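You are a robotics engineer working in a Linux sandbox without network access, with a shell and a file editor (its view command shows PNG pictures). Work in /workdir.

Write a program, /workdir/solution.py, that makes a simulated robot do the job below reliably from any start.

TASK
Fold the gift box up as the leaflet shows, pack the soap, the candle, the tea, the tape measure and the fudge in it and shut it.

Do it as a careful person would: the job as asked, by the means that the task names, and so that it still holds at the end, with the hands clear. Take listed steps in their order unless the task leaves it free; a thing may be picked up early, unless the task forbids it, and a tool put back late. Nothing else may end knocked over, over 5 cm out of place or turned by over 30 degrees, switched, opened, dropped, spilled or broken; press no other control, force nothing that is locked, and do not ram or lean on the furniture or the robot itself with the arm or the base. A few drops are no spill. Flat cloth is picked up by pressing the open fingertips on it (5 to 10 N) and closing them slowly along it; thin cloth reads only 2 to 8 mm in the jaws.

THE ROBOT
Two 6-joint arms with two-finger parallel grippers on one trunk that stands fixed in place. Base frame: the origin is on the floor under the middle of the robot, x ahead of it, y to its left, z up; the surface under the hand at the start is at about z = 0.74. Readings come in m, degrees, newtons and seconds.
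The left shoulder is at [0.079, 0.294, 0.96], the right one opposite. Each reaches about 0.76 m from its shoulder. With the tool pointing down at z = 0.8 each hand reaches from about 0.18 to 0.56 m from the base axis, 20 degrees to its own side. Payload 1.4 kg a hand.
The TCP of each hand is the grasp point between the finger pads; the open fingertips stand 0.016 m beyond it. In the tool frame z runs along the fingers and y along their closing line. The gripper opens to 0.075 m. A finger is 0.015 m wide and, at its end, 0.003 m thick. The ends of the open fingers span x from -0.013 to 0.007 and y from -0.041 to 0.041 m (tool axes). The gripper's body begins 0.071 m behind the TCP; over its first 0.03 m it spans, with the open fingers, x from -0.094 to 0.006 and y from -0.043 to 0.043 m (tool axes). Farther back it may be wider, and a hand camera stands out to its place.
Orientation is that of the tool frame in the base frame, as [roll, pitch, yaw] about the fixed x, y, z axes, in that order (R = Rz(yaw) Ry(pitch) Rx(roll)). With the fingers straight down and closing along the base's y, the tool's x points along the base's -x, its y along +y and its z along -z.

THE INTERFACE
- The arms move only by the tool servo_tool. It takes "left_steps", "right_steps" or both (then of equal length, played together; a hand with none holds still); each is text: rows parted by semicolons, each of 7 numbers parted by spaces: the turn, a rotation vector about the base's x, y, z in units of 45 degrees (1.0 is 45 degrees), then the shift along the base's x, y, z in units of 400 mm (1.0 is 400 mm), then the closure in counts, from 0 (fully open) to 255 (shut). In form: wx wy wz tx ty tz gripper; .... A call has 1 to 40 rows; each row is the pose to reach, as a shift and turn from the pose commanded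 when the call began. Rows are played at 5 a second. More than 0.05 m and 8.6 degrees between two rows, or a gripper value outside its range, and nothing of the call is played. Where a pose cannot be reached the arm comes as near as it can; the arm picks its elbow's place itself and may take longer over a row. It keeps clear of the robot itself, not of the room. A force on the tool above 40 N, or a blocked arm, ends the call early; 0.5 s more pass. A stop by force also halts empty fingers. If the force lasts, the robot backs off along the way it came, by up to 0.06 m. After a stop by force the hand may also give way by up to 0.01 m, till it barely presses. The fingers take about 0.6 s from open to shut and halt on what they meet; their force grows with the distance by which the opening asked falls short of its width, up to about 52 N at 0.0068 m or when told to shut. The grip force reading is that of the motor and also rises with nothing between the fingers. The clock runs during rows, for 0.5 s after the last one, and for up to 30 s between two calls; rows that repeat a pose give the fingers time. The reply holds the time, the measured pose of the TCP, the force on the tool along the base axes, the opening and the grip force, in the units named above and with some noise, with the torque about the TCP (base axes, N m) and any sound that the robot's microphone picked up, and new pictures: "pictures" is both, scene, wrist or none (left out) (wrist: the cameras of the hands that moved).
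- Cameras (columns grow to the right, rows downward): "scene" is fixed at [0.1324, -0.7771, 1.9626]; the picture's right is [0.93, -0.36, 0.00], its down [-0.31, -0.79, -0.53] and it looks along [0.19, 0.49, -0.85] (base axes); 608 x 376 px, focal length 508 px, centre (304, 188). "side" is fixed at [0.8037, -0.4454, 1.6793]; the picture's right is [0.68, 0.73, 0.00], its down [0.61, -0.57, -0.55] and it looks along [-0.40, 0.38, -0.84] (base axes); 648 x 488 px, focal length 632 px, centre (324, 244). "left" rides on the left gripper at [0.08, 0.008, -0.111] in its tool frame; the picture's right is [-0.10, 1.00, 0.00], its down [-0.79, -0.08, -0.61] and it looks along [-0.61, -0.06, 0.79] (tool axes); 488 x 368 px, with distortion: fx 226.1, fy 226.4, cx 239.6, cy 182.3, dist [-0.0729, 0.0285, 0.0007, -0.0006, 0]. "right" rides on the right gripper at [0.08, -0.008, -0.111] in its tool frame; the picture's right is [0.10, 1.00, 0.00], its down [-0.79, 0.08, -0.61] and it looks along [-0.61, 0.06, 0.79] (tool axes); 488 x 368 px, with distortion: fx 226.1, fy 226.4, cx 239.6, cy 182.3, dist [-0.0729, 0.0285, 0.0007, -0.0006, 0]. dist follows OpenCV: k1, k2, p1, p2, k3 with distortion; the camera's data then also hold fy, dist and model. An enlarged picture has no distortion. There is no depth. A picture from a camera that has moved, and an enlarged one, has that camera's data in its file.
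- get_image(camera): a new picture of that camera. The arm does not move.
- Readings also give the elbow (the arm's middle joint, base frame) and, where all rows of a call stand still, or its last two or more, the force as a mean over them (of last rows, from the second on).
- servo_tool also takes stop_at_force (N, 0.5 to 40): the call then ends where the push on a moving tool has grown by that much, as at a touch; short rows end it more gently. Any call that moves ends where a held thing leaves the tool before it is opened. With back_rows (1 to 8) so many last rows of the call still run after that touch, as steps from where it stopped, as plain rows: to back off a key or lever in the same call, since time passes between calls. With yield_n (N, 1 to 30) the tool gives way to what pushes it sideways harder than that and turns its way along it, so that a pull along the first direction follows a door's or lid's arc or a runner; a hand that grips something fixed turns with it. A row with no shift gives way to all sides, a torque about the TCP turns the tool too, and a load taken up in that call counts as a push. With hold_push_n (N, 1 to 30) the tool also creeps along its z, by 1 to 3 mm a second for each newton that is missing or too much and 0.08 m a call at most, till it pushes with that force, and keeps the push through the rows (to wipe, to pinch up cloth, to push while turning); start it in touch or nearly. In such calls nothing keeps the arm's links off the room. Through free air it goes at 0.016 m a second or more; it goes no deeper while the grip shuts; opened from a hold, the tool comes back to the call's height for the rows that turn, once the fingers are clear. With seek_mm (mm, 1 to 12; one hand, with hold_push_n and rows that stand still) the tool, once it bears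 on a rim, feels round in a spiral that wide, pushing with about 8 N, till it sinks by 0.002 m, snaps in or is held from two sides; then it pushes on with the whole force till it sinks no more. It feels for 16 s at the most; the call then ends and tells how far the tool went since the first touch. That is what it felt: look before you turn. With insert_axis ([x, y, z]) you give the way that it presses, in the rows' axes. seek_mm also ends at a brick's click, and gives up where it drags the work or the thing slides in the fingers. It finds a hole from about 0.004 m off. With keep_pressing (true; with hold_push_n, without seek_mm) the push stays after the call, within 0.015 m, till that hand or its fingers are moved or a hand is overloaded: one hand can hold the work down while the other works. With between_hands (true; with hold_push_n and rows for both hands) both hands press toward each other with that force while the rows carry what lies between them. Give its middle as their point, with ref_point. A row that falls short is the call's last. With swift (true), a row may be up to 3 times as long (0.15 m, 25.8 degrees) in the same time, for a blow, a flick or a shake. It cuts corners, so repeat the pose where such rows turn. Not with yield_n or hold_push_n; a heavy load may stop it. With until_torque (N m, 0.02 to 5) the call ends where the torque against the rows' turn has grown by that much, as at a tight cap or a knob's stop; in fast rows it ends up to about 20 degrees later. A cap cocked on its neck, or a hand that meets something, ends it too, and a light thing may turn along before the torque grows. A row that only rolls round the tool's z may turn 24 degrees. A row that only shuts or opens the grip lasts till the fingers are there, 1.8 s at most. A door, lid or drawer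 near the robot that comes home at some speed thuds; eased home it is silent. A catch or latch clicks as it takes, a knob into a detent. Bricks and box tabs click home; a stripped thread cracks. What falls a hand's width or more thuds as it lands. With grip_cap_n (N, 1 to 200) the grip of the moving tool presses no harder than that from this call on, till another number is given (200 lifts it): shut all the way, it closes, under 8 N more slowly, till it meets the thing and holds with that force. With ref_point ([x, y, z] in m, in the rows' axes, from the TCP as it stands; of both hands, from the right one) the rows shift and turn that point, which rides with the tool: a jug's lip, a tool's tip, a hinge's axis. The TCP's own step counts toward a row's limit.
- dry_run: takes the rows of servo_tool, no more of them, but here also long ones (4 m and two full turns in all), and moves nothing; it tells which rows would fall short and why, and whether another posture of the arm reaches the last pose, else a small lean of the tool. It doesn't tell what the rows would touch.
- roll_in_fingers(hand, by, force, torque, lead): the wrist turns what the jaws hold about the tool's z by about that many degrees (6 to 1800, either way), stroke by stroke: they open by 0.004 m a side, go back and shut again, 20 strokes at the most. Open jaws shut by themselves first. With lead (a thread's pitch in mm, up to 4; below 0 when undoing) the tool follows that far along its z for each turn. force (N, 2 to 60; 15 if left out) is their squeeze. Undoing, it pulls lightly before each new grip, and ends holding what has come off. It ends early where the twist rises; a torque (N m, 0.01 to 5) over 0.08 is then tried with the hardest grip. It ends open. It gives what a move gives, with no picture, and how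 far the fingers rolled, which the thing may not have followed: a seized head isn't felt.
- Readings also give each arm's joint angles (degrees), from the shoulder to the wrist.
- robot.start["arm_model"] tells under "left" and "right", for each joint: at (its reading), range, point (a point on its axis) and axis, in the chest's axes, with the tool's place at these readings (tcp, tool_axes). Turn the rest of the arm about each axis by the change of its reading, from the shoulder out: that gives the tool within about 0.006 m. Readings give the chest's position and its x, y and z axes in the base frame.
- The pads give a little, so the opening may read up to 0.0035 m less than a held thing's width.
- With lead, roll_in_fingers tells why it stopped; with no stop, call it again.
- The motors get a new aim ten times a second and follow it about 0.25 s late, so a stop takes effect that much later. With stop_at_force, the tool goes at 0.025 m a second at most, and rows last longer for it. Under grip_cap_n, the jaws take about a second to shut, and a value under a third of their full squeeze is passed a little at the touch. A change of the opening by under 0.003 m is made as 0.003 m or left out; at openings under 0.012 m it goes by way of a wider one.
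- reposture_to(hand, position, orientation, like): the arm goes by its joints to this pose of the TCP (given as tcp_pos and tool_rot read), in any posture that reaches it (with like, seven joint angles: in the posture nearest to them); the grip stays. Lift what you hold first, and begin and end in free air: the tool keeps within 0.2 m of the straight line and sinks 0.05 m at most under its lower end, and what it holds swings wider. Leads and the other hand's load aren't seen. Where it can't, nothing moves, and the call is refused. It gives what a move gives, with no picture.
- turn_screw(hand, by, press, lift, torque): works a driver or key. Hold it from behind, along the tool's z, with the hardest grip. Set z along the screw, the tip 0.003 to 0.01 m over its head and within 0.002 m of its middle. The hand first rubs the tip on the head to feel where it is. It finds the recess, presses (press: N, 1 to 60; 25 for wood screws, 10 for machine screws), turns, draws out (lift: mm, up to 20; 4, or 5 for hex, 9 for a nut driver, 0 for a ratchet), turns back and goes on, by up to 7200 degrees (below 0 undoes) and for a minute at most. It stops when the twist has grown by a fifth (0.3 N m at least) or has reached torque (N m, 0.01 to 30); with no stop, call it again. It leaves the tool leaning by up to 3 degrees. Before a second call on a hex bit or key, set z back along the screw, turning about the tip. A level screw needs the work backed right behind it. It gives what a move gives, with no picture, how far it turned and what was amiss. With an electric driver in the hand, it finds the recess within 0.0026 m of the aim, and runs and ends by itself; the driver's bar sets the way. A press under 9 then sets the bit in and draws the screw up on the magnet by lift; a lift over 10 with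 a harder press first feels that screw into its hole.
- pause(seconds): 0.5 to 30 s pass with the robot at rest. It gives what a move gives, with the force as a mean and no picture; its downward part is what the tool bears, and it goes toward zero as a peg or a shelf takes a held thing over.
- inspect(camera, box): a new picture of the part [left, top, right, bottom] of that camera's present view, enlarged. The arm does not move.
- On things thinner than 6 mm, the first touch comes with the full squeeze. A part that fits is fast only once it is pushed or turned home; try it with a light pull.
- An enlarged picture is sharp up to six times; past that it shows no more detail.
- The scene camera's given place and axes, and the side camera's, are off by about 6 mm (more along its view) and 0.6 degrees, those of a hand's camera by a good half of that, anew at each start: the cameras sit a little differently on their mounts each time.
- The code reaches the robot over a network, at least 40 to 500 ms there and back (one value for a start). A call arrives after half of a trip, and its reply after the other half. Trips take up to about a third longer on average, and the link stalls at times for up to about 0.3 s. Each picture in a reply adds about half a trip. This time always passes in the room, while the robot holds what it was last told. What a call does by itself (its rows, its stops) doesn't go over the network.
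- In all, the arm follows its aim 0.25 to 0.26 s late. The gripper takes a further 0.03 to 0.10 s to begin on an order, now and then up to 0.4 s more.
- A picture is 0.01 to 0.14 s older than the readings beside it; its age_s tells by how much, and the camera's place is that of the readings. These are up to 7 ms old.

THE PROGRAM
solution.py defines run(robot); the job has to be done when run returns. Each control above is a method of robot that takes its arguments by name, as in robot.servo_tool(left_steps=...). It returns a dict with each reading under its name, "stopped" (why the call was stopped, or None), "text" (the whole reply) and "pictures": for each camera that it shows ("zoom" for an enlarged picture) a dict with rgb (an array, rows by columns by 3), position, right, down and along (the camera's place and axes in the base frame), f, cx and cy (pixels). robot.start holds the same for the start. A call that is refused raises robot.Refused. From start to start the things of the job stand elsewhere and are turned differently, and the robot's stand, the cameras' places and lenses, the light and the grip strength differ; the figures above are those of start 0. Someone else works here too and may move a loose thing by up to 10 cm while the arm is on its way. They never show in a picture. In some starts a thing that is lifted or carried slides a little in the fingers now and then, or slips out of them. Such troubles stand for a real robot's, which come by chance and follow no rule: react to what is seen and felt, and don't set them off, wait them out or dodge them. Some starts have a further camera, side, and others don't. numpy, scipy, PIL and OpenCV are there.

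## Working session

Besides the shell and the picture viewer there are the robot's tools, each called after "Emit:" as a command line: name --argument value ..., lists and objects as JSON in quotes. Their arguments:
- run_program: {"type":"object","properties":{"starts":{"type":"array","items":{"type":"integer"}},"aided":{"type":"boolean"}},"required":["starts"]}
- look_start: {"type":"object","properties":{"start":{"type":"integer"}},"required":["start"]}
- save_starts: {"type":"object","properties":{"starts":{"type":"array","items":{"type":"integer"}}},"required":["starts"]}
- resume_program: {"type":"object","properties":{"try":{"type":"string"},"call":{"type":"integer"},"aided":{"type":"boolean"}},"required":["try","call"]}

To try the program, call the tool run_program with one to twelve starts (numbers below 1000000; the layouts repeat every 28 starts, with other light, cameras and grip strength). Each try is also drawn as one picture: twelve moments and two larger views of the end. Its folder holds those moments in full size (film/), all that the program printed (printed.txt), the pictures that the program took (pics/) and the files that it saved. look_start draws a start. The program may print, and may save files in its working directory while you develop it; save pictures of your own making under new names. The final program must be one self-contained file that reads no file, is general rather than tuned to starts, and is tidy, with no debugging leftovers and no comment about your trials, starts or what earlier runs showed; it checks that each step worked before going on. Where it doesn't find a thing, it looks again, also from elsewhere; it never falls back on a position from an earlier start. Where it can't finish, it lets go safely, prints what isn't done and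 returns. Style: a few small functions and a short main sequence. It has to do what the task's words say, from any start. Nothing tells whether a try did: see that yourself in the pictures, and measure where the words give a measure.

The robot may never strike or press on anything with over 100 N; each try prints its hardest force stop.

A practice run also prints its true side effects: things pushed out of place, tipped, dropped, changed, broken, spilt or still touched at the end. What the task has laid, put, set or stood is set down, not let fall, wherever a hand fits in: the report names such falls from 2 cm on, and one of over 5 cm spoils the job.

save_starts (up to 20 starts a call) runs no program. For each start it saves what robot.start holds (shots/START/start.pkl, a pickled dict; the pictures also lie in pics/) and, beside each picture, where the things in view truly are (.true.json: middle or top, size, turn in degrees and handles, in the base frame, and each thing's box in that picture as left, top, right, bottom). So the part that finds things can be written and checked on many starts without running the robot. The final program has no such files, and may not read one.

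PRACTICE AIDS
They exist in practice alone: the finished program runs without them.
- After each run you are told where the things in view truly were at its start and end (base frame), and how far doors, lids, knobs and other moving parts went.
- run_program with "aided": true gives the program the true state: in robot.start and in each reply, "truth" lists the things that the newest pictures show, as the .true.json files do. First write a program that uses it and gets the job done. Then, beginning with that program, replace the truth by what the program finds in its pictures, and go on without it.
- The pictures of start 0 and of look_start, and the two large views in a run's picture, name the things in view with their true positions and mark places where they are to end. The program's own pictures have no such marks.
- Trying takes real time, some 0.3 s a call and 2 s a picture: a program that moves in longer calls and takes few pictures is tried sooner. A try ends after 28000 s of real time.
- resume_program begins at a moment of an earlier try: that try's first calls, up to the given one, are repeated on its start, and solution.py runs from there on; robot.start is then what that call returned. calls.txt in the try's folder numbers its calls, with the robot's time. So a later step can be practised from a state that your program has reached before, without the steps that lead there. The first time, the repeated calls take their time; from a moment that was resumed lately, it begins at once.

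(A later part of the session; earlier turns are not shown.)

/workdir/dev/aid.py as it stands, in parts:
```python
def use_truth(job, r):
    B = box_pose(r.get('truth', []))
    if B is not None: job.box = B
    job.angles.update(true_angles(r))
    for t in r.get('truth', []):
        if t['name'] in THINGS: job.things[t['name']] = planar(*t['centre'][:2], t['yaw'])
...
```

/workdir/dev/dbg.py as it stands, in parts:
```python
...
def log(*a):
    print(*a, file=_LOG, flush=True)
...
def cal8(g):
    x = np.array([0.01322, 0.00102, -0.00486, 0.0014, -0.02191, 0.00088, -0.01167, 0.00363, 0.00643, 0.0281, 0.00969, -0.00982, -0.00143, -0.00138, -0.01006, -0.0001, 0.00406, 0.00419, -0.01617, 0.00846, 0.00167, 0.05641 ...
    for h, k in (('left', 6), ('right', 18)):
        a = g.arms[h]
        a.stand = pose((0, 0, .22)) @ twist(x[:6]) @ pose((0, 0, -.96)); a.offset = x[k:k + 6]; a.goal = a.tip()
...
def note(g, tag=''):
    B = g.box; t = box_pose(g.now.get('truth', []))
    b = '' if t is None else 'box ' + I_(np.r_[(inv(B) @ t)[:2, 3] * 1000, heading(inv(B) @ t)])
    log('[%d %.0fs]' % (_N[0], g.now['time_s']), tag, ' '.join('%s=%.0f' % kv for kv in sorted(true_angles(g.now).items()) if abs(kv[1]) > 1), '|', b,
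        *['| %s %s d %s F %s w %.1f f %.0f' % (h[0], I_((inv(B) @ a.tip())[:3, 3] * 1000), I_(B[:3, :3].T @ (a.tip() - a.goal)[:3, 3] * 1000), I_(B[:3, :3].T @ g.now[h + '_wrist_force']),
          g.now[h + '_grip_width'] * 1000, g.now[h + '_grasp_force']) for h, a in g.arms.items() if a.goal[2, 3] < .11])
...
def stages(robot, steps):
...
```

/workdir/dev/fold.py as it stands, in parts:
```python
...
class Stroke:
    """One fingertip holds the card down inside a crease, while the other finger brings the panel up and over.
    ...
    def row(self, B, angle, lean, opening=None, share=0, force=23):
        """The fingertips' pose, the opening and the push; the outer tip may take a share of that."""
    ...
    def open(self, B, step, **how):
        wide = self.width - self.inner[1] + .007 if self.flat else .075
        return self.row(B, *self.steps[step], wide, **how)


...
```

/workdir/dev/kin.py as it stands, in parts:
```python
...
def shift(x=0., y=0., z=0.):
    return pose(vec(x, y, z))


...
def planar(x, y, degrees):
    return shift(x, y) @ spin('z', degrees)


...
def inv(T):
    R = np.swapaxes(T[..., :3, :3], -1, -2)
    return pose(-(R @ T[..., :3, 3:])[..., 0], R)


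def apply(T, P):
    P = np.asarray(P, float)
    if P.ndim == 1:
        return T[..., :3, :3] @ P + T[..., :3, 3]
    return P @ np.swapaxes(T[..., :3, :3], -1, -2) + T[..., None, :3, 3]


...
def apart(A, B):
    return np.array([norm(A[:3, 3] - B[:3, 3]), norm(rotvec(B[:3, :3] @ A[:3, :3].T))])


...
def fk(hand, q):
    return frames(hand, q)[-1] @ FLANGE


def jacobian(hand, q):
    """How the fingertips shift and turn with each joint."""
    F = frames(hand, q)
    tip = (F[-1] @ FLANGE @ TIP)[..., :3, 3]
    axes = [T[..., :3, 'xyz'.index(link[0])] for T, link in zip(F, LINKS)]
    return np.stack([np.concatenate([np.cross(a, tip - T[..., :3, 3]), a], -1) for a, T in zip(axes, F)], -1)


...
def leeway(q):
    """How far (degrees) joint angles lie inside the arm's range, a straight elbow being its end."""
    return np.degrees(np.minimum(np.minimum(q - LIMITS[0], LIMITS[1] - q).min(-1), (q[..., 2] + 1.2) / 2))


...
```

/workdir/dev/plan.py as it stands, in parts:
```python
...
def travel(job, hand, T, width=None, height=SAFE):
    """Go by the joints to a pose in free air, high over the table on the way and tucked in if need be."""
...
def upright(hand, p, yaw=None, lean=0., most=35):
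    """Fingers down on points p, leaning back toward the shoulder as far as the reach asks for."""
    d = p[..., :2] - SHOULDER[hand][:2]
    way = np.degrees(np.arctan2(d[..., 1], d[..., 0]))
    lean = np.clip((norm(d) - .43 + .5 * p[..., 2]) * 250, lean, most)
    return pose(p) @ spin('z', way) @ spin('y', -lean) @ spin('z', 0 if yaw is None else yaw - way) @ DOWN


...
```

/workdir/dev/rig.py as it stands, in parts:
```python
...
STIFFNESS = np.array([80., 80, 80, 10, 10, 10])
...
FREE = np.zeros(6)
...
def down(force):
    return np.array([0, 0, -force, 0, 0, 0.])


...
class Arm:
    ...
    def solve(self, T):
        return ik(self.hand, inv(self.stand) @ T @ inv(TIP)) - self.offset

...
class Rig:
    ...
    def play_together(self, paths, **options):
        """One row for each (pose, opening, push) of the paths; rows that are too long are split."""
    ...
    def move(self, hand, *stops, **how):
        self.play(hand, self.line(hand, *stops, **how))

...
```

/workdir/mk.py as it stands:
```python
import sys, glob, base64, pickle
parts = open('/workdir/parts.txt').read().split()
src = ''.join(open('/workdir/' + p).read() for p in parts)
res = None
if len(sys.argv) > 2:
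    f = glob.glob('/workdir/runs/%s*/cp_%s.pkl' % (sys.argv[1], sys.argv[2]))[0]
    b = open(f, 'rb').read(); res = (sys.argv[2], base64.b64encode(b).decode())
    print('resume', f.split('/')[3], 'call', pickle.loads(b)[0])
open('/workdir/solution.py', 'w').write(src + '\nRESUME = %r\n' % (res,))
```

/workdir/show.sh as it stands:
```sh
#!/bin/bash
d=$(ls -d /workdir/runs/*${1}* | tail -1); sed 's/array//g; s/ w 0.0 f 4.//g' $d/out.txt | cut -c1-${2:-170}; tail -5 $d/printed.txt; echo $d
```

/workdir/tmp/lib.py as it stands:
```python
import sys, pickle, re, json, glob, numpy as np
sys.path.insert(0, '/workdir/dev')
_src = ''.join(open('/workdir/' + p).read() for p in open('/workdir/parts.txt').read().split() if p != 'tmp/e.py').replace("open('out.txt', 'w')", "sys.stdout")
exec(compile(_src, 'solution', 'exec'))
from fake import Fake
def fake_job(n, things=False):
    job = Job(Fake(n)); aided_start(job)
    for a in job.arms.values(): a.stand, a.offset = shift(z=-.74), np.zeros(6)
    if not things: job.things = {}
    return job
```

```bash
cd /workdir && ./show.sh
```

```text
[49 116s] spot [0.404 0.008] -160 score 12.0 (here -0.3)  | box 0,0,-0 | l -132,-543,68 d 2,-1,2 F 1,0,-2 w 74.9 f 0
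[49 116s] drag 11/11 by {'left': ([-0.04 , -0.045,  0.003]), 'right': ([-0.04  ,  0.2707,  0.003 ])}  | box 0,0,-0 | l -132,-543,68 d 2,-1,2 F 1,0,-2 w 74.9 f 0
[56 143s] look  | box -11,3,-8 | l -39,-44,76 d 1,1,3 F 0,-1,-0 w 0.0 f 37 | r -40,272,78 d 0,1,5 F 0,0,-1
[62 156s] pressed LS inside 12 to 48 lean 36  | box 0,0,-0 | l -107,-60,-4 d 1,0,-5 F 1,-1,24 w 68.2 f 0
[64 164s] pinched  | box -2,-1,-0 | l -108,-62,-4 d 1,-2,-5 F -0,0,25 w 61.4 f 15
  NOTE 65 stopped in row 11 (left hand): the arm was blocked (hand on something outside); the commanded pose is now the measured one
stopped in row 11 (left hand): the arm was blocked (hand on something outside); the commanded pose is now the measured one
[67 171s] look LS=9 | box 7,-0,2 | l -65,-73,38 d -1,-3,-3 F -2,1,-2 w 68.5 f 0
[73 182s] pressed LS inside 20 to 62 lean 38 LS=9 | box 1,-0,-0 | l -102,-61,-3 d 2,-1,-6 F -0,2,26 w 74.9 f 0
[75 189s] pinched LS=9 | box 1,-0,-0 | l -101,-62,-3 d 4,-2,-6 F 0,1,26 w 71.0 f 12
[76 193s] top LS=42 | box 14,4,2 | l -85,-62,11 d 5,-2,-13 F -3,2,16 w 45.4 f 5
[81 201s] look LS=23 | box 16,4,2 | l -72,-61,57 d -0,-1,-2 F -1,2,-1 w 74.6 f 0
[87 211s] pressed LS inside 23 to 78 lean 37 LS=21 | box 1,-0,0 | l -97,-63,-2 d 5,-3,-5 F -0,1,26 w 74.2 f 0
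[89 219s] pinched LS=22 | box 1,-0,0 | l -96,-62,-2 d 5,-2,-5 F 0,0,26 w 72.6 f 14
[90 222s] top LS=67 | box 8,2,1 | l -83,-65,11 d 3,-5,-11 F -6,1,17 w 48.0 f 7
[95 230s] look LS=30 | box 20,6,3 | l -67,-61,58 d 3,-1,-2 F -1,2,-1 w 74.9 f 0
[101 240s] pressed LS inside 26 to 79 lean 30 LS=30 | box 0,0,-0 | l -98,-61,-1 d 0,-1,-4 F -0,1,24 w 74.6 f 0
[103 247s] pinched LS=31 | box 0,0,-0 | l -96,-62,-2 d 3,-2,-5 F -1,1,26 w 68.5 f 13
[104 251s] top LS=63 | box 14,3,2 | l -85,-61,10 d -1,-1,-9 F -4,2,16 w 39.4 f 14
[109 258s] look LS=33 | box 24,5,4 | l -73,-60,58 d 1,-0,0 F 1,2,-1 w 74.6 f 0
[115 268s] pressed LS inside 27 to 84 lean 30 LS=33 | box 0,0,0 | l -92,-66,-2 d 5,-6,-5 F -1,2,26 w 74.6 f 0
[117 275s] pinched LS=33 | box 0,0,0 | l -92,-66,-1 d 5,-6,-4 F -1,1,27 w 73.9 f 12
[118 279s] top LS=108 | box -1,0,0 | l -70,-66,7 d 12,-6,-10 F -1,2,18 w 34.9 f 0
[123 286s] look LS=64 | box 18,6,3 | l -71,-62,59 d 2,-2,1 F 0,1,-1 w 74.9 f 0
[129 295s] pressed LS inside 46 to 152 lean 30 LS=64 | box 0,0,-0 | l -77,-30,-2 d 1,0,-5 F -1,0,25 w 74.9 f 0
[130 304s] top LBE=-17 LFE=-17 LS=143 | box 0,0,-0 | l -53,-29,4 d -1,1,-7 F -1,-0,24 w 24.6 f 5
[135 312s] look LBE=-4 LFE=-4 LS=83 | box 8,2,1 | l -53,-30,59 d 0,0,1 F -0,-1,-2 w 74.9 f 0
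[141 321s] pressed LS inside 52 to 152 lean 30 LBE=-4 LFE=-4 LS=83 | box 0,0,0 | l -71,-31,-1 d 1,-1,-4 F -0,2,23 w 74.9 f 0
[142 329s] top LBE=-23 LFE=-23 LS=145 | box -0,-1,0 | l -47,-31,6 d 0,-1,-6 F -3,1,23 w 29.8 f 5
[147 337s] look LBE=-8 LFE=-8 LS=86 | box 8,0,1 | l -45,-30,62 d 2,0,4 F -0,-0,-1 w 74.9 f 0
[153 346s] pressed LS inside 52 to 152 lean 30 LBE=-8 LFE=-8 LS=86 | box 0,0,-0 | l -67,-8,-2 d 5,-8,-5 F -0,-0,28 w 74.9 f 0
[154 354s] top LBE=-35 LFE=-35 LS=149 | box -1,0,-0 | l -44,-8,5 d 3,-8,-7 F -1,1,26 w 28.5 f 5
[159 362s] look LBE=-16 LFE=-16 LS=88 | box 2,1,-0 | l -49,-6,57 d -2,-6,-1 F -0,-1,-2 w 74.9 f 0
CHECKPOINT LS 159
[159 362s] spot [ 0.374 -0.096] -150 score 12.0 (here -99.0) LBE=-16 LFE=-16 LS=88 | box 0,0,-0 | l -51,-8,57 d -2,-6,-1 F -0,-1,-2 w 74.9 f 0
[159 362s] drag 11/11 by {'left': ([-0.04 , -0.045,  0.003]), 'right': ([-0.04  ,  0.2707,  0.0033])} LBE=-16 LFE=-16 LS=88 | box 0,0,-0 | l -51,-8,57 d -2,-6,-1 F -0,-1,
[166 390s] look LBE=-16 LFE=-16 LS=88 | box 1,-12,-2 | l -35,-46,72 d 5,-1,-1 F 1,-1,-1 | r -41,278,76 d -1,7,3 F -0,-0,-2
[166 390s] drag 11/11 by {'left': ([-0.04 , -0.045,  0.003]), 'right': ([-0.04  ,  0.2707,  0.0033])} LBE=-16 LFE=-16 LS=88 | box 0,0,-0 | l -34,-35,72 d 5,-1,-1 F 1,-1,-
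[174 419s] look LBE=-16 LFE=-16 LS=88 | box 1,-11,-2 | l -36,-47,73 d 4,-2,0 F 0,-0,-1 | r -42,278,77 d -2,8,4 F 2,-0,-1
[174 419s] drag 11/11 by {'left': ([-0.04 , -0.045,  0.003]), 'right': ([-0.04  ,  0.2707,  0.0033])} LBE=-16 LFE=-16 LS=88 | box 0,0,-0 | l -35,-37,73 d 4,-1,0 F 0,-0,-1
[182 447s] look LBE=-16 LFE=-16 LS=88 | box 1,-11,-2 | l -36,-45,72 d 4,0,-1 F 0,-0,-1 | r -42,277,78 d -2,7,5 F 0,-1,-0
[182 447s] drag 11/11 by {'left': ([-0.04 , -0.045,  0.003]), 'right': ([-0.04  ,  0.2707,  0.0033])} LBE=-16 LFE=-16 LS=88 | box 0,0,-0 | l -36,-35,72 d 4,0,-1 F 0,-0,-1
[190 476s] look LBE=-16 LFE=-16 LS=88 | box -0,-11,-2 | l -37,-45,73 d 3,0,0 F -1,0,-1 | r -41,277,76 d -1,6,3 F 1,-2,-2
[190 476s] drag 11/11 by {'left': ([-0.04 , -0.045,  0.003]), 'right': ([-0.04  ,  0.2707,  0.0033])} LBE=-16 LFE=-16 LS=88 | box 0,0,-0 | l -35,-35,73 d 3,0,0 F -1,0,-1 
[198 504s] look LBE=-16 LFE=-16 LS=88 | box -0,-11,-2 | l -35,-43,73 d 5,2,0 F 1,0,0 | r -40,277,77 d -0,6,3 F 0,0,-1
[198 504s] drag 11/11 by {'left': ([-0.04 , -0.045,  0.003]), 'right': ([-0.04  ,  0.2707,  0.0033])} LBE=-16 LFE=-16 LS=88 | box 0,0,-0 | l -34,-34,73 d 5,2,0 F 1,0,0 | 
[206 533s] look LBE=-16 LFE=-16 LS=88 | box 0,-10,-2 | l -36,-48,74 d 4,-3,1 F 0,-1,-0 | r -40,275,76 d 0,4,2 F -0,-0,-2
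[206 533s] drag 11/11 by {'left': ([-0.04 , -0.045,  0.003]), 'right': ([-0.04  ,  0.2707,  0.0033])} LBE=-16 LFE=-16 LS=88 | box 0,0,-0 | l -35,-40,74 d 4,-3,1 F 0,-1,-0
[214 562s] look LBE=-16 LFE=-16 LS=88 | box -1,-9,-2 | l -35,-46,72 d 5,-1,-1 F 1,-1,-2 w 0.0 f 39 | r -42,277,77 d -2,6,4 F 0,-1,-1
TROUBLE found no place for the box that suits the next step
[214 562s]  LBE=-16 LFE=-16 LS=88 | box 0,0,-0 | l -33,-38,72 d 5,-1,-1 F 1,-1,-2 w 0.0 f 39 | r -51,284,77 d -2,6,4 F 0,-1,-1
/workdir/runs/039_start8
```

```bash
cd /workdir && cat > tmp/e.py <<'EOF'
def trial(job, dx, dy, force=16, ff=.47, width=0, ramp=1):
    log('---', dx, dy, force, ff, width, ramp)
    B = job.box
    pts = {'left': np.array([-.04, -.045, .003]), 'right': np.array([-.04, .27, .003])}
    at = lambda t: {h: upright(h, apply(B @ shift(dx * t, dy * t), p), most=40) for h, p in pts.items()}
    for h, T in at(0).items():
        travel(job, h, shift(z=.03) @ T, width, height=.02); job.move(h, shift(z=.008) @ T, step=.02)
    u = B[:3, :3] @ np.array([dx, dy, 0]) / np.hypot(dx, dy)
    pull = np.r_[ff * force * u, 0, 0, 0]
    def go(rows, tag):
        job.play_together({h: [(at(t)[h], width, down(force) * a + pull * b) for t, a, b in rows] for h in pts}, pictures='wrist'); note(job, tag)
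    go([(0, a, 0) for a in (0, 0, .3, .6, 1, 1)], 'pressed')
    go([(t, 1, min(1, (k + 1) / ramp)) for k, t in enumerate(np.linspace(0, .5, 5)[1:])], 'half')
    go([(t, 1, 1) for t in np.linspace(.5, 1, 5)[1:]], 'all')
    go([(1, a, 0) for a in (1, .6, .3, 0)], 'eased')
    job.play_together({h: [(shift(z=z) @ at(1)[h], width, FREE) for z in (.01, .03)] for h in pts}, pictures='wrist'); note(job, 'up')
    use_truth(job, job.now)
def exp(job):
    trial(job, 0, .04); trial(job, 0, -.04); trial(job, -.04, 0); trial(job, .04, 0); trial(job, 0, .04, ff=.3, ramp=4); trial(job, 0, -.04, width=.04)
def run(robot):
    stages(robot, [('start', aided_start), ('clear', clear_table), ('exp', exp)])
EOF
python3 mk.py 028 clear
```

```text
resume 028_start8 call 49
```

Emit:
resume_program --try "runs/028_start8" --call 49 --aided true

```text
start 8: the program ran to its end; ended at 145 s after 15 calls; force stops 0; side effects: gift box is still touched; gift box lid is still touched; picture: runs/040_start8/film.png
truly, at the start (base frame, m): gift box middle [0.424, 0.001, 0.741], turned -173.0 degrees; soap middle [0.319, 0.248, 0.75], turned 177.0 degrees; gift box inside top [0.424, -0.001, 0.743], turned -173.0 degrees; candle middle [0.412, 0.268, 0.75], turned 73.0 degrees; tea middle [0.542, 0.242, 0.75], turned -84.0 degrees; tape measure middle [0.35, -0.38, 0.749], turned 42.0 degrees; fudge middle [0.391, -0.501, 0.75], turned 57.0 degrees; gift box right lid wing middle [0.353, -0.241, 0.741], turned to 0.0 degrees (shut 90.0, open 0.0); gift box right back ear middle [0.329, -0.128, 0.741], turned to 0.0 degrees (shut 90.0, open 0.0); gift box lid middle [0.453, -0.224, 0.741], turned to 0.0 degrees (shut 90.0, open 0.0); gift box back wall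 middle [0.439, -0.114, 0.741], turned to -0.0 degrees (shut 90.0, open 0.0); gift box right side middle [0.313, -0.013, 0.741], turned to 0.0 degrees (shut 90.0, open 0.0); gift box lid flap middle [0.467, -0.33, 0.741], turned to 0.0 degrees (shut 90.0, open 0.0); gift box left lid wing middle [0.554, -0.214, 0.741], turned to 0.0 degrees (shut 90.0, open 0.0); gift box left back ear middle [0.549, -0.099, 0.741], turned to 0.0 degrees (shut 90.0, open 0.0); gift box left side middle [0.534, 0.016, 0.741], turned to 0.0 degrees (shut 90.0, open 0.0)
truly, at the end (base frame, m): gift box middle [0.425, -0.015, 0.741], turned -174.0 degrees; soap middle [0.402, 0.567, 0.75], turned -150.0 degrees; gift box inside top [0.425, -0.017, 0.743], turned -174.0 degrees; candle middle [0.313, 0.562, 0.75], turned 29.0 degrees; tape measure middle [0.47, -0.558, 0.749], turned -31.0 degrees; fudge middle [0.391, -0.501, 0.75], turned 57.0 degrees; gift box lid middle [0.45, -0.241, 0.741], turned to -0.0 degrees (shut 90.0, open 0.0); gift box lid flap middle [0.462, -0.347, 0.742], turned to 0.3 degrees (shut 90.0, open 0.0); gift box left lid wing middle [0.551, -0.233, 0.742], turned to 0.2 degrees (shut 90.0, open 0.0); gift box front wall middle [0.412, 0.101, 0.742], turned to 0.0 degrees (shut 90.0, open 0.0); gift box left side middle [0.535, -0.003, 0.742], turned to 0.3 degrees (shut 90.0, open 0.0); gift box left front ear middle [0.522, 0.114, 0.742], turned to 0.0 degrees (shut 90.0, open 0.0); gift box wall top middle [0.409, 0.128, 0.742], turned to 0.0 degrees (shut 90.0, open 0.0); gift box inner wall middle [0.406, 0.156, 0.742], turned to -0.0 degrees (shut 90.0, open 0.0); gift box right lid wing middle [0.35, -0.255, 0.742], turned to 0.3 degrees (shut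 90.0, open 0.0); gift box right side middle [0.314, -0.027, 0.742], turned to 0.2 degrees (shut 90.0, open 0.0)
truly, parts that move: gift box right lid wing turns from 90 (shut) to 0 (open) degrees: 0 at the start, 0 to 0.3 on the way, 0.3 at the end; gift box right back ear turns from 90 (shut) to 0 (open) degrees: 0 at the start, 0 to 0 on the way, 0 at the end; gift box lid turns from 90 (shut) to 0 (open) degrees: 0 at the start, 0 to 0 on the way, -0 at the end; gift box back wall turns from 90 (shut) to 0 (open) degrees: -0 at the start, -0 to -0 on the way, -0 at the end; gift box right side turns from 90 (shut) to 0 (open) degrees: 0 at the start, 0 to 0.2 on the way, 0.2 at the end; gift box lid flap turns from 90 (shut) to 0 (open) degrees: 0 at the start, 0 to 0.3 on the way, 0.3 at the end; gift box left lid wing turns from 90 (shut) to 0 (open) degrees: 0 at the start, 0 to 0.2 on the way, 0.2 at the end; gift box left back ear turns from 90 (shut) to 0 (open) degrees: 0 at the start, 0 to 0 on the way, 0 at the end
```

```bash
cd /workdir && ./show.sh | sed 's/ w [0-9.]* f [0-9]*//g'
```

```text
--- 0 0.04 16 0.47 0 1
[54 129s] pressed  | box 0,0,-0 | l -35,-43,-0 d 5,2,-3 F -1,0,19 | r -39,270,-2 d 1,-0,-5 F -2,-1,18
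[55 131s] half  | box 1,16,-0 | l -31,-17,1 d 9,8,-2 F -1,-3,8 | r -36,291,-3 d 4,1,-6 F -0,-7,20
[56 133s] all  | box 0,36,-0 | l -31,6,2 d 9,11,-1 F -2,-3,12 | r -34,315,-1 d 6,5,-4 F -2,-5,11
[57 134s] eased  | box 1,37,-0 | l -35,2,4 d 5,7,1 F -0,0,0 | r -35,312,2 d 5,2,-1 F 0,-0,2
[58 136s] up  | box 1,37,-0 | l -40,2,38 d -0,7,5 F 0,-0,-1 | r -44,313,36 d -4,3,3 F 0,0,-2
--- 0 -0.04 16 0.47 0 1
[63 143s] pressed  | box -0,-1,-0 | l -36,-45,-1 d 4,-0,-4 F 0,3,20 | r -35,274,-2 d 5,4,-5 F 0,1,18
  NOTE 64 stopped in row 5 (left hand): the arm was blocked (hand on something outside); the commanded pose is now the measured one
TROUBLE stopped in row 5 (left hand): the arm was blocked (hand on something outside); the commanded pose is now the measured one
[64 145s]   | box 0,-21,-1 | l -41,-72,3 d 0,0,0 F -0,0,5 | r -34,250,1 d 0,0,0 F -1,1,4
/workdir/runs/040_start8
```

```bash
cd /workdir && cat > tmp/blk.py <<'EOF'
exec(open('/workdir/tmp/lib.py').read())
job = fake_job(8); cal8(job)
def gap(hand, T, push):
    a = job.arms[hand]; q = a.solve(T); give = push @ jacobian(hand, q) / STIFFNESS
    A, B = fk(hand, q), fk(hand, q + give)
    return 'lag %.0f mm %.0f deg give %s q %s dz %.0f' % (apart(A, B)[0] * 1000, np.degrees(apart(A, B)[1]), np.degrees(give).round(), np.degrees(q + give).round(), (B - A)[2, 3] * 1000)
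B = planar(.4245, -.036 + .04, 187)
for y, s in ((-.005, 1), (-.02, -1), (-.035, -1)):
    for h, p in (('left', (-.04, y - .04, .003)), ('right', (-.04, y + .27, .003))):
        print(h, s, gap(h, upright(h, apply(planar(.424, .001, 187), p), most=40), down(16) + np.r_[B[:3, 1] * 7.5 * s, 0, 0, 0]))
B = planar(.404, .008, 200) @ shift(y=-.062) @ planar(-.011, .003, -8)
job.box = B
for flip in (1, -1):
  for slant in (-12, 0, 12):
    s = Stroke(job, 'LS', -.06, flip, slant, 38)
    print(flip, slant, apply(inv(B), s.open(B, 0)[0][:3, 3]).round(3), leeway(job.arms['left'].solve(s.open(B, 0)[0])).round())
    for st in s.steps[::5]: T, w, p = s.row(B, *st); print('   ', np.round(st), gap('left', T, p))
EOF
python3 tmp/blk.py
```

```text
left 1 lag 50 mm 6 deg give [-2.  4.  1. -6. -6.  1.] q [-34.  59. -12. -59.  -7.   3.] dz -37
right 1 lag 62 mm 9 deg give [-2.  5.  2. -2. -8.  2.] q [  4.  59. -11. -48.  -9.   0.] dz -40
left -1 lag 94 mm 17 deg give [ 2.  6.  4.  7.  7. -2.] q [-29.  60. -10. -43.   5.  -0.] dz -46
right -1 lag 63 mm 9 deg give [ 2.  5.  2. -2.  8. -2.] q [ 11.  59. -11. -48.   7.  -4.] dz -41
left -1 lag 88 mm 16 deg give [ 2.  6.  4.  5.  7. -2.] q [-28.  60. -11. -42.   6.  -0.] dz -44
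right -1 lag 62 mm 9 deg give [ 2.  5.  2. -3.  8. -2.] q [ 13.  59. -11. -49.   7.  -4.] dz -41
1 -12 [-0.109 -0.06   0.001] 5.0
    [ 0. -3.] lag 91 mm 16 deg give [ 0.  6.  3.  0. 12. -1.] q [-10.  53.   9. -56.  -1. 113.] dz -67
    [22. 15.] lag 128 mm 23 deg give [-0.  7.  4. 10.  8. -3.] q [-13.  43.  31. -72.   3. 112.] dz -73
    [43. 33.] lag 167 mm 32 deg give [-0.  7.  5. 19.  4. -5.] q [-17.  38.  49. -92.   7. 111.] dz -91
1 0 [-0.109 -0.06   0.001] 1.0
    [ 0. -3.] lag 78 mm 11 deg give [ 0.  7.  3. -2.  8.  0.] q [-14.  56.   2. -48.   6. 117.] dz -62
    [22. 15.] lag 116 mm 20 deg give [-0.  7.  4.  8.  4. -2.] q [-18.  43.  25. -63.  10. 118.] dz -65
    [43. 33.] lag 157 mm 30 deg give [-0.  7.  5. 17. -1. -4.] q [-23.  37.  44. -81.  17. 118.] dz -82
1 12 [-0.109 -0.06   0.001] -4.0
    [ 0. -3.] lag 67 mm 6 deg give [ 0.  7.  3. -5.  4.  1.] q [-19.  60.  -9. -39.  12. 123.] dz -60
    [22. 15.] lag 97 mm 16 deg give [-0.  7.  4.  5. -0. -1.] q [-23.  47.  15. -53.  17. 126.] dz -61
    [43. 33.] lag 134 mm 25 deg give [-0.  7.  4. 12. -5. -3.] q [-29.  40.  34. -70.  24. 128.] dz -73
-1 -12 [-0.109 -0.06   0.001] 14.0
    [ 0. -3.] lag 73 mm 5 deg give [  0.   7.   2. -12.  -4.   0.] q [-27.  76. -36. -34.   2. -49.] dz -72
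    [22. 15.] lag 79 mm 10 deg give [-0.  7.  3. -5. -8.  3.] q [-32.  61.  -8. -52.   9. -41.] dz -68
    [43. 33.] lag 96 mm 16 deg give [ -0.   6.   3.   1. -13.   5.] q [-37.  54.  11. -68.  18. -36.] dz -74
-1 0 [-0.109 -0.06   0.001] 23.0
    [ 0. -3.] lag 64 mm 2 deg give [ 0.  7.  3. -8. -1. -0.] q [-24.  65. -18. -44.  -4. -53.] dz -62
    [22. 15.] lag 85 mm 12 deg give [-0.  7.  4.  1. -5.  2.] q [-29.  53.   7. -60.   3. -47.] dz -62
    [43. 33.] lag 112 mm 20 deg give [-0.  6.  4.  7. -9.  3.] q [-34.  46.  25. -78.  12. -44.] dz -71
-1 12 [-0.109 -0.06   0.001] 30.0
    [ 0. -3.] lag 67 mm 7 deg give [ 0.  7.  3. -4.  3. -1.] q [-20.  58.  -5. -52. -10. -57.] dz -58
    [22. 15.] lag 102 mm 17 deg give [-0.  7.  4.  6. -2.  1.] q [-25.  46.  19. -68.  -4. -53.] dz -61
    [43. 33.] lag 135 mm 25 deg give [-0.  7.  4. 13. -6.  2.] q [-30.  40.  37. -87.   5. -51.] dz -75
```

```bash
cd /workdir; ls; cat parts.txt; wc -l dev/*.py; cat mk.py
```

```text
dev
mk.py
old
parts.txt
pics
runs
shots
show.sh
solution.py
start0
tmp
dev/kin.py dev/rig.py dev/box.py dev/things.py dev/plan.py dev/slide.py dev/fold.py dev/tray.py dev/pack.py dev/job.py dev/dbg.py dev/aid.py tmp/e.py
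   16 dev/aid.py
   50 dev/box.py
   74 dev/dbg.py
   34 dev/fake.py
  124 dev/fold.py
    9 dev/job.py
  147 dev/kin.py
   77 dev/model0.py
   81 dev/pack.py
  171 dev/plan.py
  141 dev/rig.py
   54 dev/rig0.py
   88 dev/slide.py
   13 dev/things.py
   90 dev/tray.py
 1169 total
import sys, glob, base64, pickle
parts = open('/workdir/parts.txt').read().split()
src = ''.join(open('/workdir/' + p).read() for p in parts)
res = None
if len(sys.argv) > 2:
    f = glob.glob('/workdir/runs/%s*/cp_%s.pkl' % (sys.argv[1], sys.argv[2]))[0]
    b = open(f, 'rb').read(); res = (sys.argv[2], base64.b64encode(b).decode())
    print('resume', f.split('/')[3], 'call', pickle.loads(b)[0])
open('/workdir/solution.py', 'w').write(src + '\nRESUME = %r\n' % (res,))
```

```bash
cd /workdir; cat dev/kin.py dev/rig.py
```

```text
import itertools
import re

import cv2
import numpy as np
from scipy.ndimage import map_coordinates
from scipy.spatial.transform import Rotation

# ---------------------------------------------------------------- poses (all of these take arrays of them)


def rot(axis, angle):
    c, s = np.cos(angle), np.sin(angle)
    k, i, j = {'x': (0, 1, 2), 'y': (1, 2, 0), 'z': (2, 0, 1)}[axis]
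    R = np.zeros(np.shape(angle) + (3, 3))
    R[..., k, k], R[..., i, i], R[..., j, j], R[..., j, i], R[..., i, j] = 1, c, c, s, -s
    return R


def pose(p=(0, 0, 0), R=np.eye(3)):
    T = np.zeros(np.broadcast_shapes(np.shape(p)[:-1], np.shape(R)[:-2]) + (4, 4))
    T[..., :3, :3], T[..., :3, 3], T[..., 3, 3] = R, p, 1
    return T


def vec(*parts):
    return np.stack(np.broadcast_arrays(*parts), -1).astype(float)


def shift(x=0., y=0., z=0.):
    return pose(vec(x, y, z))


def spin(axis, degrees):
    return pose(R=rot(axis, np.radians(degrees)))


def planar(x, y, degrees):
    return shift(x, y) @ spin('z', degrees)


def heading(T):
    return np.degrees(np.arctan2(T[..., 1, 0], T[..., 0, 0]))


def wrap(degrees, period=360):
    return (degrees + period / 2) % period - period / 2


def inv(T):
    R = np.swapaxes(T[..., :3, :3], -1, -2)
    return pose(-(R @ T[..., :3, 3:])[..., 0], R)


def apply(T, P):
    P = np.asarray(P, float)
    if P.ndim == 1:
        return T[..., :3, :3] @ P + T[..., :3, 3]
    return P @ np.swapaxes(T[..., :3, :3], -1, -2) + T[..., None, :3, 3]


def norm(v):
    return np.linalg.norm(v, axis=-1)


def rotvec(R):
    return Rotation.from_matrix(R).as_rotvec()


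def twist(x):
    return pose(x[:3], Rotation.from_rotvec(x[3:]).as_matrix())


def between(A, B, t):
    turn = Rotation.from_rotvec(t * rotvec(B[:3, :3] @ A[:3, :3].T)).as_matrix()
    return pose(A[:3, 3] + t * (B[:3, 3] - A[:3, 3]), turn @ A[:3, :3])


def apart(A, B):
    return np.array([norm(A[:3, 3] - B[:3, 3]), norm(rotvec(B[:3, :3] @ A[:3, :3].T))])


# ---------------------------------------------------------------- the arms' geometry

SIDE = {'left': 1, 'right': -1}
OTHER = {'left': 'right', 'right': 'left'}
SHOULDER = {hand: np.array([.06, .3 * side, .96]) for hand, side in SIDE.items()}
LINKS = [('z', None), ('y', (.02, 0, 0)), ('y', (0, 0, .264)), ('y', (.245, 0, .06)), ('x', (0, 0, -.074)), ('z', (0, 0, 0))]
LIMITS = np.radians([[-148, -88, -88, -178, -88, -118], [148, 118, 85, -2, 88, 118]])
DOWN = spin('y', 180)
FLANGE = shift(-.044, 0, -.1663) @ DOWN
TIP = shift(.001, 0, .015)
MASSES = [(1, (0, 0, .13), 1.47), (2, (.12, 0, .054), .98), (3, (0, 0, -.054), .47), (4, (0, 0, -.01), .4), (5, (0, 0, -.07), .6)]


def joints(hand, reading):
    q, s = reading[hand + '_joint angles'], SIDE[hand]
    return np.radians([-s * q[0], q[1], q[3] - 90, q[4] - 90, s * (q[5] - 90), s * q[6]])


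def frames(hand, q):
    T, out = np.eye(4), []
    for i, (axis, offset) in enumerate(LINKS):
        T = T @ pose(offset or SHOULDER[hand], rot(axis, q[..., i]))
        out.append(T)
    return out


def fk(hand, q):
    return frames(hand, q)[-1] @ FLANGE


def jacobian(hand, q):
    """How the fingertips shift and turn with each joint."""
    F = frames(hand, q)
    tip = (F[-1] @ FLANGE @ TIP)[..., :3, 3]
    axes = [T[..., :3, 'xyz'.index(link[0])] for T, link in zip(F, LINKS)]
    return np.stack([np.concatenate([np.cross(a, tip - T[..., :3, 3]), a], -1) for a, T in zip(axes, F)], -1)


def ik(hand, T):
    """Joint angles for tool poses; where the arm is too short, it is stretched out."""
    W = T @ inv(FLANGE)
    x, y, z = np.moveaxis(W[..., :3, 3] - SHOULDER[hand], -1, 0)
    swing = np.arctan2(y, x)
    M = rot('z', -swing) @ W[..., :3, :3]
    pitch = np.arctan2(M[..., 0, 2], M[..., 2, 2])
    r, h = np.hypot(x, y) - .02 + .074 * np.sin(pitch), z + .074 * np.cos(pitch)
    upper, lower, d = .264, np.hypot(.245, .06), np.hypot(r, h)
    lift = np.pi / 2 - np.arctan2(h, r) - np.arccos(np.clip((upper ** 2 + d ** 2 - lower ** 2) / (2 * upper * d), -1, 1))
    fore = np.arctan2(.06, .245) - np.arctan2(h - upper * np.cos(lift), r - upper * np.sin(lift))
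    return vec(swing, lift, fore - lift, pitch - fore, -np.arcsin(np.clip(M[..., 1, 2], -1, 1)), np.arctan2(M[..., 1, 0], M[..., 1, 1]))


def leeway(q):
    """How far (degrees) joint angles lie inside the arm's range, a straight elbow being its end."""
    return np.degrees(np.minimum(np.minimum(q - LIMITS[0], LIMITS[1] - q).min(-1), (q[..., 2] + 1.2) / 2))


def gravity_torque(hand, q):
    F, tau = frames(hand, q), np.zeros(6)
    for i, centre, mass in MASSES:
        p = apply(F[i], centre)
        for j in range(1, i + 1):
            a, d = F[j][:3, 'xyz'.index(LINKS[j][0])], p - F[j][:3, 3]
            tau[j] += 9.81 * mass * (a[1] * d[0] - a[0] * d[1])
    return tau


# ---------------------------------------------------------------- moving the soft arms

STIFFNESS = np.array([80., 80, 80, 10, 10, 10])
PLAY = np.radians([.15, .06, 0, .05, .11, .15])
SAG = np.radians([0, .06, .05, .7, 1., 0])
DROOP = np.radians([0, .1, .25, 0, 0, 0])
FREE = np.zeros(6)


class Trouble(Exception):
    """A step did not go as it should."""


def down(force):
    return np.array([0, 0, -force, 0, 0, 0.])


def wrench(T, *forces):
    """Forces, as pairs of point and force, summed up about the fingertips."""
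    return sum(np.r_[f, np.cross(p - T[:3, 3], f)] for p, f in forces)


class Arm:
    """One arm. Poses are those of the fingertips, in a frame whose z = 0 is the table top."""

    def __init__(self, hand, reading):
        self.hand, self.width = hand, .075
        self.stand, self.offset = shift(z=-.74), np.zeros(6)
        self.q = joints(hand, reading)
        self.restart()

    def restart(self):
        self.aim, self.sent = self.q.copy(), fk(self.hand, self.q)
        self.lead = self.push = self.trim = FREE
        self.goal = self.tip()

    def place(self, q):
        return self.stand @ fk(self.hand, q + self.offset) @ TIP

    def solve(self, T):
        return ik(self.hand, inv(self.stand) @ T @ inv(TIP)) - self.offset

    def bent(self):
        return self.q - PLAY * np.sign(self.lead) + SAG * gravity_torque(self.hand, self.q)

    def tip(self):
        return self.place(self.bent())

    def command(self, T, push):
        """The pose to ask for, so that the joints, which trail and give, get to T and push so hard there."""
        q = self.solve(T)
        weight = gravity_torque(self.hand, q)
        q = q - SAG * weight + self.trim
        moves = abs(q - self.aim) > .001
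        friction = np.radians([.26, .15 + .13 * abs(weight[1]), .95, .75, .62, .48])
        self.lead = np.where(moves, np.sign(q - self.aim) * friction, self.lead)
        self.aim, self.goal, self.push = np.where(moves, q, self.aim), T, push
        give = push @ jacobian(self.hand, self.aim) / STIFFNESS
        return fk(self.hand, np.clip(self.aim + self.lead + PLAY * np.sign(self.lead) - DROOP + give, *LIMITS))

    def row(self, T, width):
        step = np.r_[rotvec(T[:3, :3] @ self.sent[:3, :3].T) / (np.pi / 4), (T - self.sent)[:3, 3] / .4]
        return ' '.join('%.5f' % v for v in step) + ' %d' % round(255 * (1 - width / .075))


class Rig:
    def __init__(self, robot):
        self.robot, self.now = robot, robot.start
        self.arms = {hand: Arm(hand, self.now) for hand in SIDE}

    def take(self, reading):
        self.now = reading
        for hand, arm in self.arms.items():
            arm.q = joints(hand, reading)

    def wait(self, seconds):
        self.take(self.robot.pause(seconds=seconds))

    def opening(self, hand):
        return self.now[hand + '_grip_width']

    def force(self, hand):
        return np.array(self.now[hand + '_wrist_force'])

    def play(self, hand, path, **options):
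        self.play_together({hand: path}, **options)

    def play_together(self, paths, **options):
        """One row for each (pose, opening, push) of the paths; rows that are too long are split."""
        arms = [self.arms[hand] for hand in paths]
        rows, last = [], [arm.sent for arm in arms]
        for steps in zip(*paths.values()):
            asked = [arm.command(T, push) for arm, (T, _, push) in zip(arms, steps)]
            n = 1 + int(np.max([apart(A, B) / (.048, .145) for A, B in zip(last, asked)]))
            rows += [[(between(A, B, (k + 1) / n), step[1]) for A, B, step in zip(last, asked, steps)] for k in range(n)]
            last = asked
        for k in range(0, len(rows), 40):
            self.send(dict(zip(arms, zip(*rows[k:k + 40]))), options if k + 40 >= len(rows) else {})

    def send(self, rows, options):
        steps = {arm.hand + '_steps': '; '.join(arm.row(*row) for row in rows[arm]) for arm in rows}
        self.take(self.robot.servo_tool(**steps, **options))
        short = re.search(r'as far as the arm can: row (\d+)', self.now['text'])
        for arm, own in rows.items():
            arm.sent, arm.width = own[int(short[1]) - 1 if short else -1]
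            if 'now the measured one' in self.now['text']:
                arm.restart()
        if self.now['stopped'] or short and int(short[1]) < len(own):
            raise Trouble(self.now['stopped'] or 'a move fell short')

    def line(self, hand, *stops, step=.03, width=None, push=FREE, hold=0):
        """The path that leads straight from one pose to the next."""
        arm, path = self.arms[hand], []
        for A, B in zip((arm.goal,) + stops, stops):
            n = 1 + int((apart(A, B) / (step, min(.12, step * 12))).max())
            path += [(between(A, B, (k + 1) / n), arm.width if width is None else width, push) for k in range(n)]
        return path + path[-1:] * hold

    def move(self, hand, *stops, **how):
        self.play(hand, self.line(hand, *stops, **how))

    def settle(self, hand):
        """In free air, take out what the joints still lack of the goal."""
        arm = self.arms[hand]
        for _ in range(2):
            if (apart(arm.tip(), arm.goal) < (.0012, .012)).all():
                break
            lack = arm.solve(arm.goal) - arm.bent()
            arm.trim = arm.trim + np.where(abs(lack) > .0015, np.clip(lack, -.02, .02), 0)
            self.play(hand, [(arm.goal, arm.width, FREE)] * 2)

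    def press(self, hand, push, rows=4):
        """Build up or let off a push, without leading the fingertips anywhere."""
        arm = self.arms[hand]
        self.play(hand, [(arm.goal, arm.width, p) for p in np.linspace(arm.push, push, rows + 1)[1:]])

    def grip(self, hand, width, rows=3, **options):
        arm = self.arms[hand]
        self.play(hand, [(arm.goal, width, arm.push)] * rows, **options)
```

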